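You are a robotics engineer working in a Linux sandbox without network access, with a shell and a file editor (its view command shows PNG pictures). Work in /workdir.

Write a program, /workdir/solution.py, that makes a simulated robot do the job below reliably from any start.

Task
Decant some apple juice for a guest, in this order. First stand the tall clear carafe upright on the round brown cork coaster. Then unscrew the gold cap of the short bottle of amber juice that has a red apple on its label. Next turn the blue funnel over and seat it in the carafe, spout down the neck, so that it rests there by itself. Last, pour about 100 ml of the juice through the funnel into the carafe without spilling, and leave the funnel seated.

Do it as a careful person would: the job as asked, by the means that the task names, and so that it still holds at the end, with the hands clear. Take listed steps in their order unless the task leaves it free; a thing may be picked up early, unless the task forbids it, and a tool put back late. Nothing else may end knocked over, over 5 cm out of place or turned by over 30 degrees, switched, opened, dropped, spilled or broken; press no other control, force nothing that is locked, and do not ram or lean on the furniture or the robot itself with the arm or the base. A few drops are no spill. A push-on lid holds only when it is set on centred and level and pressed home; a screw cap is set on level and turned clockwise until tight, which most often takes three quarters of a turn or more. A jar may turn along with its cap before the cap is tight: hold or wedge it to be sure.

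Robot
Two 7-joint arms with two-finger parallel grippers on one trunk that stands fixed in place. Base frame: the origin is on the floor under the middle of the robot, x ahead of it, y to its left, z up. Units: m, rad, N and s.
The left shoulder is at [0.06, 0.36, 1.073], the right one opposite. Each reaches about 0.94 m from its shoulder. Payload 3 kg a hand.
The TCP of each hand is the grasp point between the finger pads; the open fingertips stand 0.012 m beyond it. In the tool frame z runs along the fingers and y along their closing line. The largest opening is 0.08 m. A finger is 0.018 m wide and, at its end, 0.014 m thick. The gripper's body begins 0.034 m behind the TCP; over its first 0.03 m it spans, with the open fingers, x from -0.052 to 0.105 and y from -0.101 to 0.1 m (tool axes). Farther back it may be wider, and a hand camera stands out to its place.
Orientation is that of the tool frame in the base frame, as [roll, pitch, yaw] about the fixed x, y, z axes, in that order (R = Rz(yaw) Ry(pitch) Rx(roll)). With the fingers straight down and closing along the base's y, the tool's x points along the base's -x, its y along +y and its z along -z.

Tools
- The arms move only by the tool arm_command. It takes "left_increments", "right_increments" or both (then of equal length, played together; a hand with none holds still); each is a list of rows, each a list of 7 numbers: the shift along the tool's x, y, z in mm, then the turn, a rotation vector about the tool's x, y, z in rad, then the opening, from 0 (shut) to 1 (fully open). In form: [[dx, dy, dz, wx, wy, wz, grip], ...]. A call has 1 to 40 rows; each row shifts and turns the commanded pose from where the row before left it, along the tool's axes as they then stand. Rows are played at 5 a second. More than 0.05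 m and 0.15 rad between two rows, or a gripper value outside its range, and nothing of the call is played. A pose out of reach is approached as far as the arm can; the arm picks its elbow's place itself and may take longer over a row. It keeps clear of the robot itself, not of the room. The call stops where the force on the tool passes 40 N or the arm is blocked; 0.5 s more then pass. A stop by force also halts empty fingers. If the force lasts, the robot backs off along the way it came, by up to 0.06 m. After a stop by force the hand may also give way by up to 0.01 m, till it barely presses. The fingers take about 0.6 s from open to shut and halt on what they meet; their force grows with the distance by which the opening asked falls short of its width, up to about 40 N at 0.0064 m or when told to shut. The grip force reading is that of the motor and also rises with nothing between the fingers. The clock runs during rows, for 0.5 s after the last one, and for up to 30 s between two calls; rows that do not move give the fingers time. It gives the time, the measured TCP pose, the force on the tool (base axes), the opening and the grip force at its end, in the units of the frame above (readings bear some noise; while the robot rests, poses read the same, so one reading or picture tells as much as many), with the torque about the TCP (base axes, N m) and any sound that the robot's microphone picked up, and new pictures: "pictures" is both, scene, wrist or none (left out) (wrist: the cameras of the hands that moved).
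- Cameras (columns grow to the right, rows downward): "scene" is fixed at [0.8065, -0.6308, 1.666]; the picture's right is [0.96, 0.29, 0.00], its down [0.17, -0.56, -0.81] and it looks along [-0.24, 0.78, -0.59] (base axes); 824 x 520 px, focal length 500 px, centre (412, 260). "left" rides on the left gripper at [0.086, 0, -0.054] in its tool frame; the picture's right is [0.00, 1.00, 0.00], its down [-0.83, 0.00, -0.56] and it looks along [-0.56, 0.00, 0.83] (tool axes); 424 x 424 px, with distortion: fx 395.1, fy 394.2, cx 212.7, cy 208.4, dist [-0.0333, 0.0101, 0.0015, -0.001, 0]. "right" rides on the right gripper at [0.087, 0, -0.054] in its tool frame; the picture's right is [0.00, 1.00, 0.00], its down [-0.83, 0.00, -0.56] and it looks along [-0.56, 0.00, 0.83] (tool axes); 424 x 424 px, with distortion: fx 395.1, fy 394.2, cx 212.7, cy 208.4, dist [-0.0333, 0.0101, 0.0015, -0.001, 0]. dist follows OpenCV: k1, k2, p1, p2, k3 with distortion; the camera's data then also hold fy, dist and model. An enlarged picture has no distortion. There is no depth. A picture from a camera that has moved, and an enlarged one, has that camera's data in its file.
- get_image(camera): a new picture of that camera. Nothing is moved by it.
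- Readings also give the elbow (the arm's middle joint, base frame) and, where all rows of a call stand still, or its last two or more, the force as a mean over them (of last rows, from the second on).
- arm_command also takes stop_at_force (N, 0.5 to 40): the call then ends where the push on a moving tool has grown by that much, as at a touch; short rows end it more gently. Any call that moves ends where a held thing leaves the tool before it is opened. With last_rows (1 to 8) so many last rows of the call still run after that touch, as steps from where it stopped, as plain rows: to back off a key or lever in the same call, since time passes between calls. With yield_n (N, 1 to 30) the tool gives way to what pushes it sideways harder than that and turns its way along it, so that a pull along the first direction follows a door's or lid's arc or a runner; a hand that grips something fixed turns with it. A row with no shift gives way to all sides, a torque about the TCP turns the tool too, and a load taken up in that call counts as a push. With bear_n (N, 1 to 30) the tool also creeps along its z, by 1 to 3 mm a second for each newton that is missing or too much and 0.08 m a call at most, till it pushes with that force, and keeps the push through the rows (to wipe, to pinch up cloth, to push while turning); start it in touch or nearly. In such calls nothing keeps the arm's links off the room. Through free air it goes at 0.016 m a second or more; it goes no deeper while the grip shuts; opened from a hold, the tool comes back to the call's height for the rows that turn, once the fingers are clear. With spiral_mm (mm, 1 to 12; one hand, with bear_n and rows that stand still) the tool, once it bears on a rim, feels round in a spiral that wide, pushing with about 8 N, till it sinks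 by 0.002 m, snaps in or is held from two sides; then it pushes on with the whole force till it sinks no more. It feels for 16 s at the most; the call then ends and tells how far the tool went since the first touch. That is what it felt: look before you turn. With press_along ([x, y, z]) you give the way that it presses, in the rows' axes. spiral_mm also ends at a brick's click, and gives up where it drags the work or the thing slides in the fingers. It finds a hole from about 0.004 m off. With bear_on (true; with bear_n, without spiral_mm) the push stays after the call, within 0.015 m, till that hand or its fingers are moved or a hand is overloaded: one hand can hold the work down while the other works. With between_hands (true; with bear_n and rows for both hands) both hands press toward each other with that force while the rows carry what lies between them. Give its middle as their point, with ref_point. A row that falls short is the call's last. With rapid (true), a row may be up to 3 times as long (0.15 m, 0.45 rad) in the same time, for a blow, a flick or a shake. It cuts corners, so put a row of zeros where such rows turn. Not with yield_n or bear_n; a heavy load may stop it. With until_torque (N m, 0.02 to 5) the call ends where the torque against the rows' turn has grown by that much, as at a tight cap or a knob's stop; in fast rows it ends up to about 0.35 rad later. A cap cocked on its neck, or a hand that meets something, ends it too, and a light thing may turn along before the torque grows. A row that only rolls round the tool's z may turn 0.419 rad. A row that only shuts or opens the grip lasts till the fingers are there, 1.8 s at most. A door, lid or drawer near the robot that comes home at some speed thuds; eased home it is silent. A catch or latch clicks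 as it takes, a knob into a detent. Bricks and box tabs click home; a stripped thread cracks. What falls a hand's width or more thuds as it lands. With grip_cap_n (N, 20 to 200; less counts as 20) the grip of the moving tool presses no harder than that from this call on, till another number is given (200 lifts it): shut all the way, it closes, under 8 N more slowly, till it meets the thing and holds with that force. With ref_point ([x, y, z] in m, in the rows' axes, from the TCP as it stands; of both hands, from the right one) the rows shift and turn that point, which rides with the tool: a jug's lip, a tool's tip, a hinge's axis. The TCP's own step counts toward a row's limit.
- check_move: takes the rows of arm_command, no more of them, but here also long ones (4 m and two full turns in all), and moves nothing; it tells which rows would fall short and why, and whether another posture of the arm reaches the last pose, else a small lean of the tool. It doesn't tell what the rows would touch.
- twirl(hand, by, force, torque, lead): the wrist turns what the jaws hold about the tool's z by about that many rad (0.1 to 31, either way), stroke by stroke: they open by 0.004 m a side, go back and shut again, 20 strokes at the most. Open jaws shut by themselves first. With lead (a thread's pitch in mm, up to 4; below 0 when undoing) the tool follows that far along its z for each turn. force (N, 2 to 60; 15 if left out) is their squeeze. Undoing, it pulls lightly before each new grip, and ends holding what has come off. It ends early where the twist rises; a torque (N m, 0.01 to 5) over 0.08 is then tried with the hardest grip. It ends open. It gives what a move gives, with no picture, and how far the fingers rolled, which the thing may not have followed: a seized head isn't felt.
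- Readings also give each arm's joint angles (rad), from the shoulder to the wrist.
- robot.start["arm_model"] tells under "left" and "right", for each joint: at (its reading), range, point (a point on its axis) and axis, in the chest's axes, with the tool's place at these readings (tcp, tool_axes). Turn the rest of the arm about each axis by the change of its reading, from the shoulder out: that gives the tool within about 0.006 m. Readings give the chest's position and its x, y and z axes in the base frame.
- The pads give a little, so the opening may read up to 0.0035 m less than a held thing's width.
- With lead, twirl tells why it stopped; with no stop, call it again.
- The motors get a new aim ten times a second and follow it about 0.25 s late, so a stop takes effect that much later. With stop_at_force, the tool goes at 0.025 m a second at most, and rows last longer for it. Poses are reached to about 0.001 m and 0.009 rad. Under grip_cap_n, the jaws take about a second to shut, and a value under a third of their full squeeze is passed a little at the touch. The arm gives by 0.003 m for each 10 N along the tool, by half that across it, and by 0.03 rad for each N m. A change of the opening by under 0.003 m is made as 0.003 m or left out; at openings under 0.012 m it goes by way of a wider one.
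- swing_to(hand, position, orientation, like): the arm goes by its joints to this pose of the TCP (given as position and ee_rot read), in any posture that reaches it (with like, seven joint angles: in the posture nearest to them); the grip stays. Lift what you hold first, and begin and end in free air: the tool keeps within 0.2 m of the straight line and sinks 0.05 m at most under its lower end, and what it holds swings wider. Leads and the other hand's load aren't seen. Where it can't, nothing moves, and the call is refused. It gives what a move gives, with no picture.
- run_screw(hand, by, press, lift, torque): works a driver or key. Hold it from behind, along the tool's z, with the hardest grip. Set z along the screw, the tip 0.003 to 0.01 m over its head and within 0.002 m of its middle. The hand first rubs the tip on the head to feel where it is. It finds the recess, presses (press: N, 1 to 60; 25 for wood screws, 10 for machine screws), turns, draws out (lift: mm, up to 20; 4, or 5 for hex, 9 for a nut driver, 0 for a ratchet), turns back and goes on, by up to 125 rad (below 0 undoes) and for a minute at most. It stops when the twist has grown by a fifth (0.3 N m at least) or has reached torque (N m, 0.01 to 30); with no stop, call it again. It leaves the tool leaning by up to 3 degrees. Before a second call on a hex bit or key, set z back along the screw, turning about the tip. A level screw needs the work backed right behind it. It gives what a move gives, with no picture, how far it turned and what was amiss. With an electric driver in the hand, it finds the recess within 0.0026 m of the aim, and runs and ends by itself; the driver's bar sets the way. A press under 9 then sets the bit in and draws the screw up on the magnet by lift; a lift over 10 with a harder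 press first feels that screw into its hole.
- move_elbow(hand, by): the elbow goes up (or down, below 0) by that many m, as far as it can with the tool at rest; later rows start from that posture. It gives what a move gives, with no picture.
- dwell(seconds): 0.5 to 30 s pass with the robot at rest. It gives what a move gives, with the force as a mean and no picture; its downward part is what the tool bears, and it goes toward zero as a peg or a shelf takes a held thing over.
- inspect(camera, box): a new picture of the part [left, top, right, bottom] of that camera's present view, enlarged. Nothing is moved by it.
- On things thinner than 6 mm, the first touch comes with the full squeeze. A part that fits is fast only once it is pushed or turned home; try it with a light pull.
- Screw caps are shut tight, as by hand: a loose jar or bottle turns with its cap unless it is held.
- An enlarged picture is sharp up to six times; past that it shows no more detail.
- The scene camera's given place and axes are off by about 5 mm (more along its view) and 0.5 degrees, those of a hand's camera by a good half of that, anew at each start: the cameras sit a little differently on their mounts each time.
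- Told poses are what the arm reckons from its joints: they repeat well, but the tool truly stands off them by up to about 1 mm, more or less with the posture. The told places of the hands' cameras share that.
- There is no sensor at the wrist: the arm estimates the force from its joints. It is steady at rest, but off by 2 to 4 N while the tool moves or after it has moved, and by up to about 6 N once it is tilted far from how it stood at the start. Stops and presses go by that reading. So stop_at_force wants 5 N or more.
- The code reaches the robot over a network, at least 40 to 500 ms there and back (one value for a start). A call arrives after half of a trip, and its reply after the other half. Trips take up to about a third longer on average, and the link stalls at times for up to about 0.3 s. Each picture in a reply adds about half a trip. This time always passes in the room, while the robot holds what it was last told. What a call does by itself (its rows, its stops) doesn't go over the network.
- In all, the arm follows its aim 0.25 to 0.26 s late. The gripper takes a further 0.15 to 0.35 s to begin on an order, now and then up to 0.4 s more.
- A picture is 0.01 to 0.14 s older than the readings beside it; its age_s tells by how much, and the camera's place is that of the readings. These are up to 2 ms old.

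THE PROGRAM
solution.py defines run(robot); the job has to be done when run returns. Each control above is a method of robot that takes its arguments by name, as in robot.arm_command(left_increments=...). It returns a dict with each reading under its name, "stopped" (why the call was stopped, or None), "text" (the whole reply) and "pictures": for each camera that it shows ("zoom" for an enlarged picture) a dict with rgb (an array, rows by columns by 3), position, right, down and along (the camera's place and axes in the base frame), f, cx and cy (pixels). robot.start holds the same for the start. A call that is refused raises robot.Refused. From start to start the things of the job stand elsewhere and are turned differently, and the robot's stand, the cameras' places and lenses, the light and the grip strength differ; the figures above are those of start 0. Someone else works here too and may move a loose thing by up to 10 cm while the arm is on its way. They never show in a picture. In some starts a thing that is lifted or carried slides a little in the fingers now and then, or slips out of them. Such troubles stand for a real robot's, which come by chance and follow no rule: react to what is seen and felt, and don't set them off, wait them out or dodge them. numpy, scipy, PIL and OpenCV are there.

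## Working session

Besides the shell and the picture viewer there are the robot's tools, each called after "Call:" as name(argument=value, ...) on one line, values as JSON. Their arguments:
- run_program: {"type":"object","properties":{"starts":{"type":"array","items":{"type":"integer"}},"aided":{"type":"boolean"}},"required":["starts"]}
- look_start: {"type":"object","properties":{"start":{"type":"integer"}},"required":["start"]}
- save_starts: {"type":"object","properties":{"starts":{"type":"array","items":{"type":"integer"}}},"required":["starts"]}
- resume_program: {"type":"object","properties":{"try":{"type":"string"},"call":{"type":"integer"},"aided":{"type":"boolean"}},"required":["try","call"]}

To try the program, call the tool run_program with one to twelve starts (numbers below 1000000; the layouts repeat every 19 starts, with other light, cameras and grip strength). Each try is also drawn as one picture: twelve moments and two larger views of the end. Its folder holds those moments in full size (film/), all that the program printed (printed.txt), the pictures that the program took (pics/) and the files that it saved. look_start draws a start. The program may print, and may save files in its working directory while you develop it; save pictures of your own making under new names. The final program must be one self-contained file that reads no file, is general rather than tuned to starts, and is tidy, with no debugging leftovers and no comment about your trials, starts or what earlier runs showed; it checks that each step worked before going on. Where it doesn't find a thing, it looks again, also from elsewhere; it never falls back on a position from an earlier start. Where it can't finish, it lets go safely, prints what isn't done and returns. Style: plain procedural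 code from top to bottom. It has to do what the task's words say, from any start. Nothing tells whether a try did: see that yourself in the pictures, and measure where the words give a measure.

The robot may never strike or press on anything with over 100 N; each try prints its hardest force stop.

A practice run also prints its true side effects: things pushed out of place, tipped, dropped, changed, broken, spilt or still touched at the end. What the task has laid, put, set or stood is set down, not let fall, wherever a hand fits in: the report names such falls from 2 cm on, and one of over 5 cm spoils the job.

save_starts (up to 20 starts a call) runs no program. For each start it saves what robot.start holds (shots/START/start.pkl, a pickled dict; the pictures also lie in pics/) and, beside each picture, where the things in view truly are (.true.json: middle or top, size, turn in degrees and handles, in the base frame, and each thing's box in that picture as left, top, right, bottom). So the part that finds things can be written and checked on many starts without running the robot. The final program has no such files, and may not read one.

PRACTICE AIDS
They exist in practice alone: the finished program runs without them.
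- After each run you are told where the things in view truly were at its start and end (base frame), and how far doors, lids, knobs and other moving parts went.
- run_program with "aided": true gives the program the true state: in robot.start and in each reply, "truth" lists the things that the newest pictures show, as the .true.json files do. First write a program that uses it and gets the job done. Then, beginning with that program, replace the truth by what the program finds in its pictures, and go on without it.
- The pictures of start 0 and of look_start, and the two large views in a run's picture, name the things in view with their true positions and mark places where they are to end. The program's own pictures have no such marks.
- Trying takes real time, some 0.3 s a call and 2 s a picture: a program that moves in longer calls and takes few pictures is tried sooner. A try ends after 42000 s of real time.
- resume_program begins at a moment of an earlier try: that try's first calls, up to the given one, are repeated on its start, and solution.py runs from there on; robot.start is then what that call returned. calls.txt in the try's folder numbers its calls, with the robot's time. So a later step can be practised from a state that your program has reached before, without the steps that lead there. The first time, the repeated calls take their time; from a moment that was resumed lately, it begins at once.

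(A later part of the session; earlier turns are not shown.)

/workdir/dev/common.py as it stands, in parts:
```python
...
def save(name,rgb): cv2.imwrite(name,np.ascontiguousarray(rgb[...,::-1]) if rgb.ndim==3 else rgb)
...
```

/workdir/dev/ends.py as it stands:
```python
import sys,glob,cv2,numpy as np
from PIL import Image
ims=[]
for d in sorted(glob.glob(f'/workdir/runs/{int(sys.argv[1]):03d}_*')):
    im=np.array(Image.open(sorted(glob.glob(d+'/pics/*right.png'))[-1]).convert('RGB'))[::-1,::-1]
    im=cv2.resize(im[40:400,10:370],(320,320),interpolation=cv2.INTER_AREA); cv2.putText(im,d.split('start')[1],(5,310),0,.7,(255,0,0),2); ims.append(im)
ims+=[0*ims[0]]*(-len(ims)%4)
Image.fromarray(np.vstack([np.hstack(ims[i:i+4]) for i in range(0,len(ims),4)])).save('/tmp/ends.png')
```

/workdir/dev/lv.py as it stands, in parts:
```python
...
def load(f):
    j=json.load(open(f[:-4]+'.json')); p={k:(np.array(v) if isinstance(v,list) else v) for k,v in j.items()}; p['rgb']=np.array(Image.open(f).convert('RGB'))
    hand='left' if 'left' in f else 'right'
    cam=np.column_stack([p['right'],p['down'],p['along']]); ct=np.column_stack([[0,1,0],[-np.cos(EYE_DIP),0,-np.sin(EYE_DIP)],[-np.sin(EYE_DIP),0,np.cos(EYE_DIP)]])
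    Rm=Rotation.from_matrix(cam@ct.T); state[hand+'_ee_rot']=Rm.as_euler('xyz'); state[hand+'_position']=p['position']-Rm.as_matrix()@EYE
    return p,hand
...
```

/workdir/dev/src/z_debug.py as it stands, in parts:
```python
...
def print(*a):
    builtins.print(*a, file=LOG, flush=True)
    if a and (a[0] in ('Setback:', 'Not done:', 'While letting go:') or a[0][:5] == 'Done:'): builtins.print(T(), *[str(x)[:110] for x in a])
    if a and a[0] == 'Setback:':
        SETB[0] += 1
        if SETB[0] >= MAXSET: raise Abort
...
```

View /tmp/ends.png

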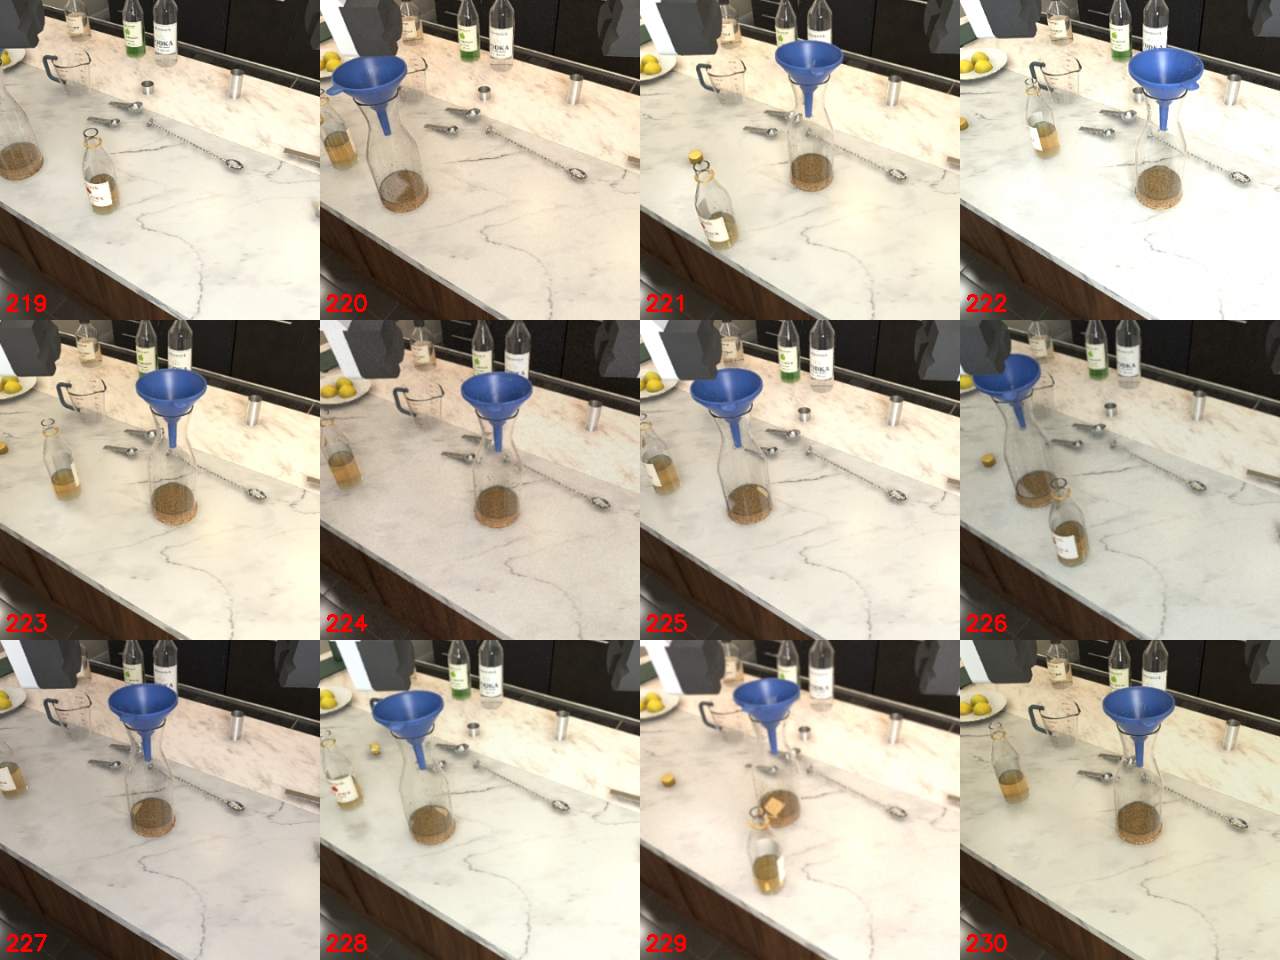

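Call:
run_program(starts=[19003,38004,57005,76006,95007,114008,133009,152010,171017,190001,209012,228015])

```text
start 19003: the program ran to its end; ended at 431 s after 197 calls; force stops 0; side effects: none; picture: runs/048_start19003/film.png
truly, at the start (base frame, m): carafe middle [0.595, -0.03, 1.045], turned -90.0 degrees; coaster middle [0.67, 0.136, 0.923], turned 145.0 degrees; apple juice bottle middle [0.727, 0.484, 1.016], turned 9.0 degrees; funnel middle [0.715, -0.16, 0.982], turned -90.0 degrees
truly, at the end (base frame, m): carafe middle [0.672, 0.136, 1.051], turned -90.0 degrees; coaster middle [0.67, 0.136, 0.923], turned 145.0 degrees; apple juice bottle middle [0.642, 0.352, 1.016], turned -15.0 degrees; funnel middle [0.666, 0.125, 1.154], turned -120.0 degrees
Done: about 103 ml poured

start 38004: the program ran to its end; ended at 506 s after 224 calls; force stops 0; side effects: none; picture: runs/048_start38004/film.png
truly, at the start (base frame, m): carafe middle [0.545, -0.13, 1.045], turned -90.0 degrees; coaster middle [0.677, 0.039, 0.923], turned 136.0 degrees; apple juice bottle middle [0.697, 0.367, 1.016], turned -153.0 degrees; funnel middle [0.665, -0.26, 0.982], turned -90.0 degrees
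truly, at the end (base frame, m): carafe middle [0.687, 0.037, 1.051], turned -64.0 degrees; coaster middle [0.678, 0.037, 0.923], turned 136.0 degrees; apple juice bottle middle [0.682, 0.326, 1.016], turned -150.0 degrees; funnel middle [0.681, 0.029, 1.154], turned -147.0 degrees
Setback: stopped in row 4 (right hand): the held thing left the tool; the commanded pose is now the measured one
Done: about 103 ml poured

start 57005: the program ran to its end; ended at 432 s after 195 calls; force stops 0; side effects: none; picture: runs/048_start57005/film.png
truly, at the start (base frame, m): carafe middle [0.545, -0.08, 1.045], turned -90.0 degrees; coaster middle [0.591, 0.049, 0.923], turned 177.0 degrees; apple juice bottle middle [0.692, 0.146, 1.016], turned 169.0 degrees; funnel middle [0.665, -0.21, 0.982], turned -90.0 degrees; apple juice bottle cap middle [0.692, 0.146, 1.106], turned 169.0 degrees
truly, at the end (base frame, m): carafe middle [0.589, 0.05, 1.051], turned -90.0 degrees; coaster middle [0.591, 0.049, 0.923], turned 177.0 degrees; apple juice bottle middle [0.649, 0.297, 1.016], turned -150.0 degrees; funnel middle [0.578, 0.045, 1.154], turned -166.0 degrees
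Done: about 95 ml poured

start 76006: the program ran to its end; ended at 441 s after 195 calls; force stops 0; side effects: none; picture: runs/048_start76006/film.png
truly, at the start (base frame, m): carafe middle [0.645, -0.03, 1.045], turned -90.0 degrees; coaster middle [0.826, 0.065, 0.923], turned -140.0 degrees; apple juice bottle middle [0.64, 0.451, 1.016], turned 69.0 degrees; funnel middle [0.765, -0.16, 0.982], turned -90.0 degrees
truly, at the end (base frame, m): carafe middle [0.826, 0.07, 1.051], turned -89.0 degrees; coaster middle [0.826, 0.065, 0.923], turned -140.0 degrees; apple juice bottle middle [0.696, 0.299, 1.016], turned 29.0 degrees; funnel middle [0.817, 0.06, 1.154], turned -151.0 degrees
Done: about 97 ml poured

start 95007: the program ran to its end; ended at 480 s after 190 calls; force stops 0; side effects: none; picture: runs/048_start95007/film.png
truly, at the start (base frame, m): carafe middle [0.595, -0.03, 1.045], turned -90.0 degrees; coaster middle [0.734, 0.095, 0.923], turned -53.0 degrees; apple juice bottle middle [0.579, 0.377, 1.016], turned 30.0 degrees; funnel middle [0.715, -0.16, 0.982], turned -90.0 degrees; apple juice bottle cap middle [0.579, 0.377, 1.106], turned 30.0 degrees
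truly, at the end (base frame, m): carafe middle [0.731, 0.095, 1.051], turned -90.0 degrees; coaster middle [0.734, 0.095, 0.923], turned -53.0 degrees; apple juice bottle middle [0.645, 0.299, 1.016], turned 10.0 degrees; funnel middle [0.72, 0.091, 1.154], turned -165.0 degrees
Done: about 101 ml poured

start 114008: the program ran to its end; ended at 383 s after 169 calls; force stops 0; side effects: none; picture: runs/048_start114008/film.png
truly, at the start (base frame, m): carafe middle [0.595, -0.13, 1.045], turned -90.0 degrees; coaster middle [0.775, -0.09, 0.923], turned -47.0 degrees; apple juice bottle middle [0.701, 0.133, 1.016], turned -2.0 degrees; funnel middle [0.715, -0.26, 0.982], turned -90.0 degrees
truly, at the end (base frame, m): carafe middle [0.774, -0.089, 1.051], turned -110.0 degrees; coaster middle [0.775, -0.09, 0.923], turned -47.0 degrees; apple juice bottle middle [0.701, 0.135, 1.016], turned -1.0 degrees; funnel middle [0.771, -0.101, 1.154], turned -106.0 degrees
Done: about 92 ml poured

start 133009: the program ran to its end; ended at 383 s after 168 calls; force stops 0; side effects: none; picture: runs/048_start133009/film.png
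truly, at the start (base frame, m): carafe middle [0.595, -0.08, 1.045], turned -90.0 degrees; coaster middle [0.738, -0.042, 0.923], turned -42.0 degrees; apple juice bottle middle [0.697, 0.244, 1.016], turned -51.0 degrees; funnel middle [0.715, -0.21, 0.982], turned -90.0 degrees
truly, at the end (base frame, m): carafe middle [0.739, -0.041, 1.051], turned -91.0 degrees; coaster middle [0.738, -0.042, 0.923], turned -42.0 degrees; apple juice bottle middle [0.697, 0.244, 1.016], turned -51.0 degrees; funnel middle [0.73, -0.049, 1.154], turned -150.0 degrees
Done: about 96 ml poured

start 152010: the program ran to its end; ended at 492 s after 196 calls; force stops 0; side effects: none; picture: runs/048_start152010/film.png
truly, at the start (base frame, m): carafe middle [0.595, -0.03, 1.045], turned -90.0 degrees; coaster middle [0.627, 0.294, 0.923], turned -44.0 degrees; apple juice bottle middle [0.687, 0.493, 1.016], turned -102.0 degrees; funnel middle [0.715, -0.16, 0.982], turned -90.0 degrees; apple juice bottle cap middle [0.687, 0.493, 1.106], turned -102.0 degrees
truly, at the end (base frame, m): carafe middle [0.627, 0.295, 1.051], turned -30.0 degrees; coaster middle [0.627, 0.294, 0.923], turned -45.0 degrees; apple juice bottle middle [0.645, 0.056, 1.016], turned -102.0 degrees; funnel middle [0.615, 0.293, 1.154], turned -150.0 degrees
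Done: about 92 ml poured

start 171017: the program ran to its end; ended at 515 s after 228 calls; force stops 0; side effects: none; picture: runs/048_start171017/film.png
truly, at the start (base frame, m): carafe middle [0.645, -0.03, 1.045], turned -90.0 degrees; coaster middle [0.729, 0.178, 0.923], turned 96.0 degrees; apple juice bottle middle [0.617, 0.243, 1.016], turned -94.0 degrees; funnel middle [0.765, -0.16, 0.982], turned -90.0 degrees; apple juice bottle cap middle [0.617, 0.243, 1.106], turned -94.0 degrees
truly, at the end (base frame, m): carafe middle [0.726, 0.175, 1.051], turned -110.0 degrees; coaster middle [0.729, 0.178, 0.923], turned 96.0 degrees; apple juice bottle middle [0.638, -0.05, 1.016], turned -111.0 degrees; funnel middle [0.716, 0.171, 1.154], turned -162.0 degrees
Setback: stopped in row 5 (right hand): the held thing left the tool; the commanded pose is now the measured one
Done: about 106 ml poured

start 190001: the program ran to its end; ended at 517 s after 196 calls; force stops 0; side effects: none; picture: runs/048_start190001/film.png
truly, at the start (base frame, m): carafe middle [0.595, -0.08, 1.045], turned -90.0 degrees; coaster middle [0.749, 0.059, 0.923], turned 171.0 degrees; apple juice bottle middle [0.622, 0.033, 1.016], turned 59.0 degrees; funnel middle [0.715, -0.21, 0.982], turned -90.0 degrees; apple juice bottle cap middle [0.622, 0.033, 1.106], turned 59.0 degrees
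truly, at the end (base frame, m): carafe middle [0.751, 0.056, 1.051], turned -30.0 degrees; coaster middle [0.749, 0.059, 0.923], turned 170.0 degrees; apple juice bottle middle [0.593, -0.052, 1.016], turned 59.0 degrees; funnel middle [0.749, 0.05, 1.153], turned -114.0 degrees
Done: about 103 ml poured

start 209012: the program ran to its end; ended at 448 s after 194 calls; force stops 0; side effects: none; picture: runs/048_start209012/film.png
truly, at the start (base frame, m): carafe middle [0.595, -0.08, 1.045], turned -90.0 degrees; coaster middle [0.787, -0.008, 0.923], turned -79.0 degrees; apple juice bottle middle [0.559, 0.045, 1.016], turned -106.0 degrees; funnel middle [0.715, -0.21, 0.982], turned -90.0 degrees; apple juice bottle cap middle [0.559, 0.045, 1.106], turned -106.0 degrees
truly, at the end (base frame, m): carafe middle [0.783, -0.01, 1.051], turned -134.0 degrees; coaster middle [0.787, -0.008, 0.923], turned -79.0 degrees; apple juice bottle middle [0.559, 0.047, 1.016], turned -107.0 degrees; funnel middle [0.776, -0.02, 1.154], turned -120.0 degrees
Setback: stopped in row 17 (left hand): the held thing left the tool; the commanded pose is now the measured one
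Setback: stopped in row 5 (right hand): the held thing left the tool; the commanded pose is now the measured one
Done: about 103 ml poured

start 228015: the program ran to its end; ended at 573 s after 250 calls; force stops 0; side effects: none; picture: runs/048_start228015/film.png
truly, at the start (base frame, m): carafe middle [0.645, -0.13, 1.045], turned -90.0 degrees; coaster middle [0.8, -0.04, 0.923], turned -171.0 degrees; apple juice bottle middle [0.78, 0.391, 1.016], turned 125.0 degrees; funnel middle [0.765, -0.26, 0.982], turned -90.0 degrees
truly, at the end (base frame, m): carafe middle [0.802, -0.038, 1.051], turned -90.0 degrees; coaster middle [0.8, -0.04, 0.923], turned -171.0 degrees; apple juice bottle middle [0.743, 0.249, 1.016], turned 90.0 degrees; funnel middle [0.793, -0.048, 1.154], turned -135.0 degrees
Setback: stopped in row 5 (right hand): the held thing left the tool; the commanded pose is now the measured one
Setback: stopped in row 6 (right hand): the held thing left the tool; the commanded pose is now the measured one
Done: about 104 ml poured
```

```bash
cd /workdir/dev; python ends.py 48; cat > slips.py <<'E'
import sys,glob,cv2,numpy as np,json,os
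from PIL import Image
rows=[]
for s in sys.argv[1:]:
    d=glob.glob(f'/workdir/runs/04[78]_start{s}')[0]
    fs=sorted([f for f in glob.glob(d+'/pics/*.png') if 'scene' not in f],key=lambda f:int(os.path.basename(f).split('_')[0]))
    P=[np.array(json.load(open(f[:-4]+'.json'))['position']) for f in fs]
    L=[l.split() for l in open(d+'/calls.txt') if l[0].isdigit()]; T=[l[1] for l in L if l[3]=='get_image']; T=['0']*(len(fs)-len(T))+T
    near=[i for i in range(1,len(fs)) if abs(np.linalg.norm(P[i]-P[i-1])-.047)<.008 and P[i][2]<P[i-1][2]-.015]
    ims=[]
    for i in near:
        im=cv2.resize(np.array(Image.open(fs[i]).convert('RGB')),(140,140),interpolation=cv2.INTER_AREA); cv2.putText(im,f"{s} {'L' if 'left' in fs[i] else 'R'} {float(T[i]):.0f}",(2,135),0,.45,(255,0,0),1); ims.append(im)
    rows.append(np.hstack((ims+[0*ims[0]]*8)[:8]))
    k=max(i for i,l in enumerate(L) if l[3]=='twirl'); print(s,'after twirl:',[l[3][:3] for l in L[k+1:k+14]],'dwells',[l[1] for l in L if l[3]=='dwell'])
Image.fromarray(np.vstack(rows)).save('/tmp/slips.png')
E
python slips.py 220 223 228 38004 171017 209012 228015 230; cmp ../solution.py final_v2.py && cmp ../solution.py ../runs/048_start19003/solution.py && echo same; grep -nE "open\(|pickle|truth|debug|start [0-9]" ../solution.py; grep -n "print(" ../solution.py
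```

```text
220 after twirl: ['arm', 'arm', 'che', 'arm', 'arm', 'arm', 'arm', 'arm', 'arm', 'arm', 'che', 'arm', 'arm'] dwells ['341.7']
223 after twirl: ['arm', 'arm', 'che', 'arm', 'arm', 'arm', 'arm', 'arm', 'arm', 'arm', 'che', 'arm', 'arm'] dwells ['353.1']
228 after twirl: ['arm', 'arm', 'che', 'arm', 'arm', 'che', 'arm', 'arm', 'dwe', 'arm', 'arm', 'arm', 'arm'] dwells ['214.1']
38004 after twirl: ['arm', 'arm', 'che', 'arm', 'arm', 'arm', 'arm', 'arm', 'arm', 'arm', 'che', 'arm', 'arm'] dwells []
171017 after twirl: ['arm', 'arm', 'che', 'arm', 'arm', 'arm', 'arm', 'arm', 'arm', 'arm', 'che', 'arm', 'arm'] dwells []
209012 after twirl: ['arm', 'arm', 'che', 'arm', 'dwe', 'arm', 'arm', 'arm', 'arm', 'arm', 'che', 'arm', 'arm'] dwells ['150.2']
228015 after twirl: ['arm', 'arm', 'che', 'arm', 'arm', 'arm', 'arm', 'arm', 'arm', 'arm', 'che', 'arm', 'arm'] dwells []
230 after twirl: ['arm', 'arm', 'che', 'arm', 'arm', 'arm', 'arm', 'arm', 'arm', 'arm', 'che', 'arm', 'arm'] dwells []
same
680:            print('While letting go:', why)
1234:                print(f"Done: about {PORTION - known['to pour']:.0f} ml poured")
1239:            print('Setback:', why)
1243:    print('Not done:', '; '.join(words for _, words in left_to_do()) or 'check the result')
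```

View /tmp/ends.png

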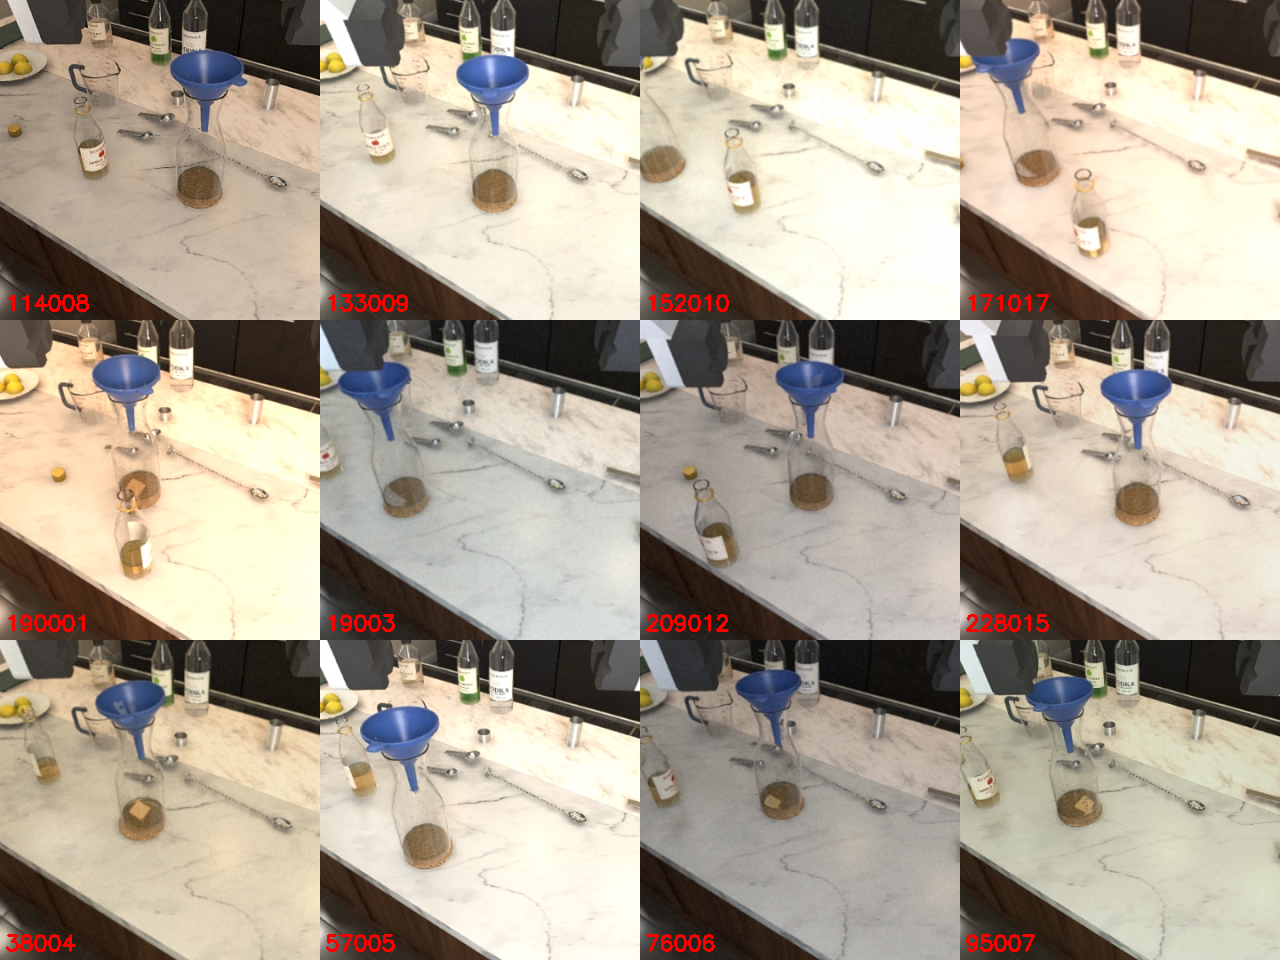

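View /tmp/slips.png

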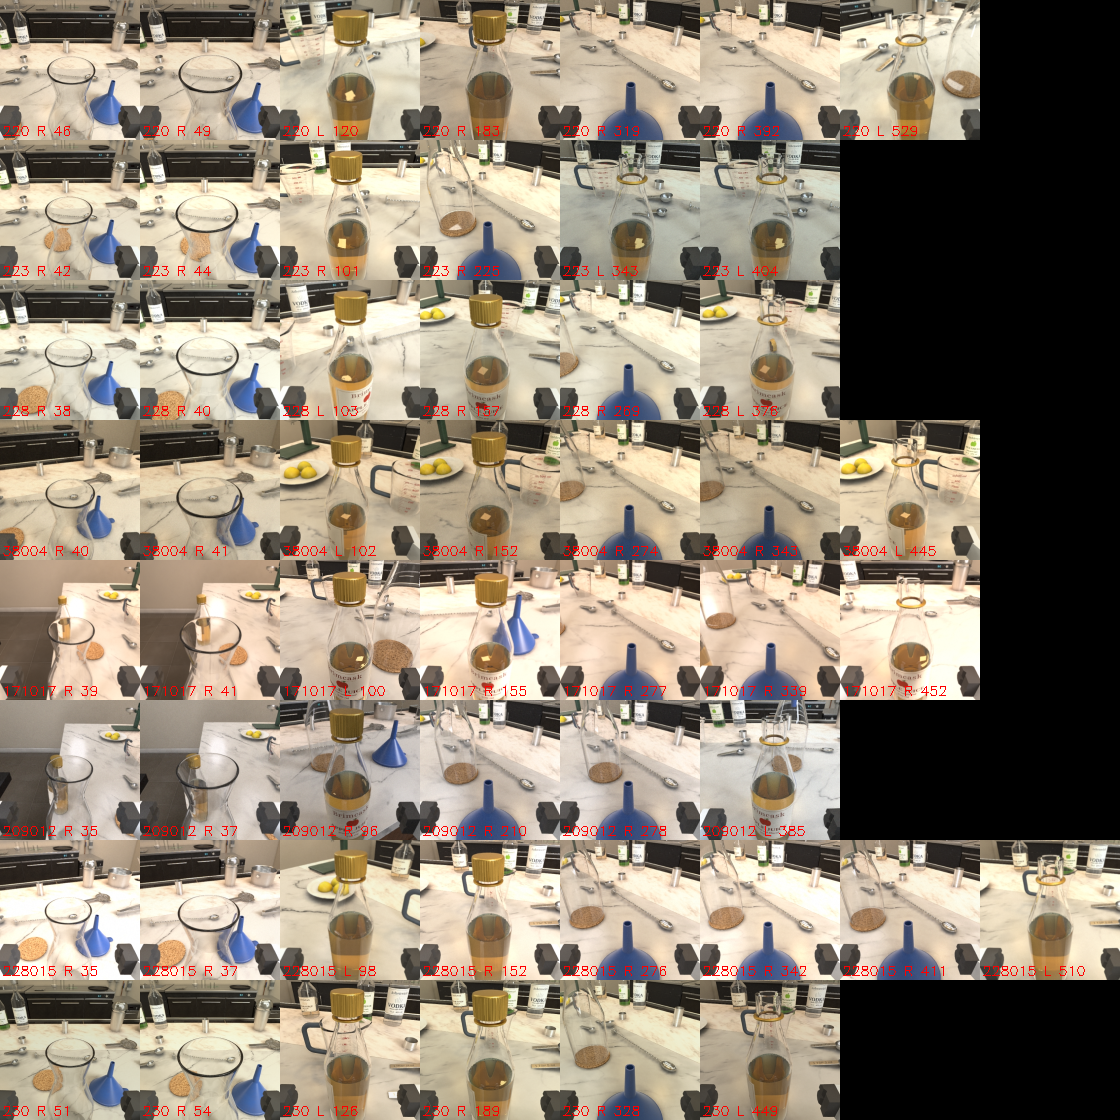

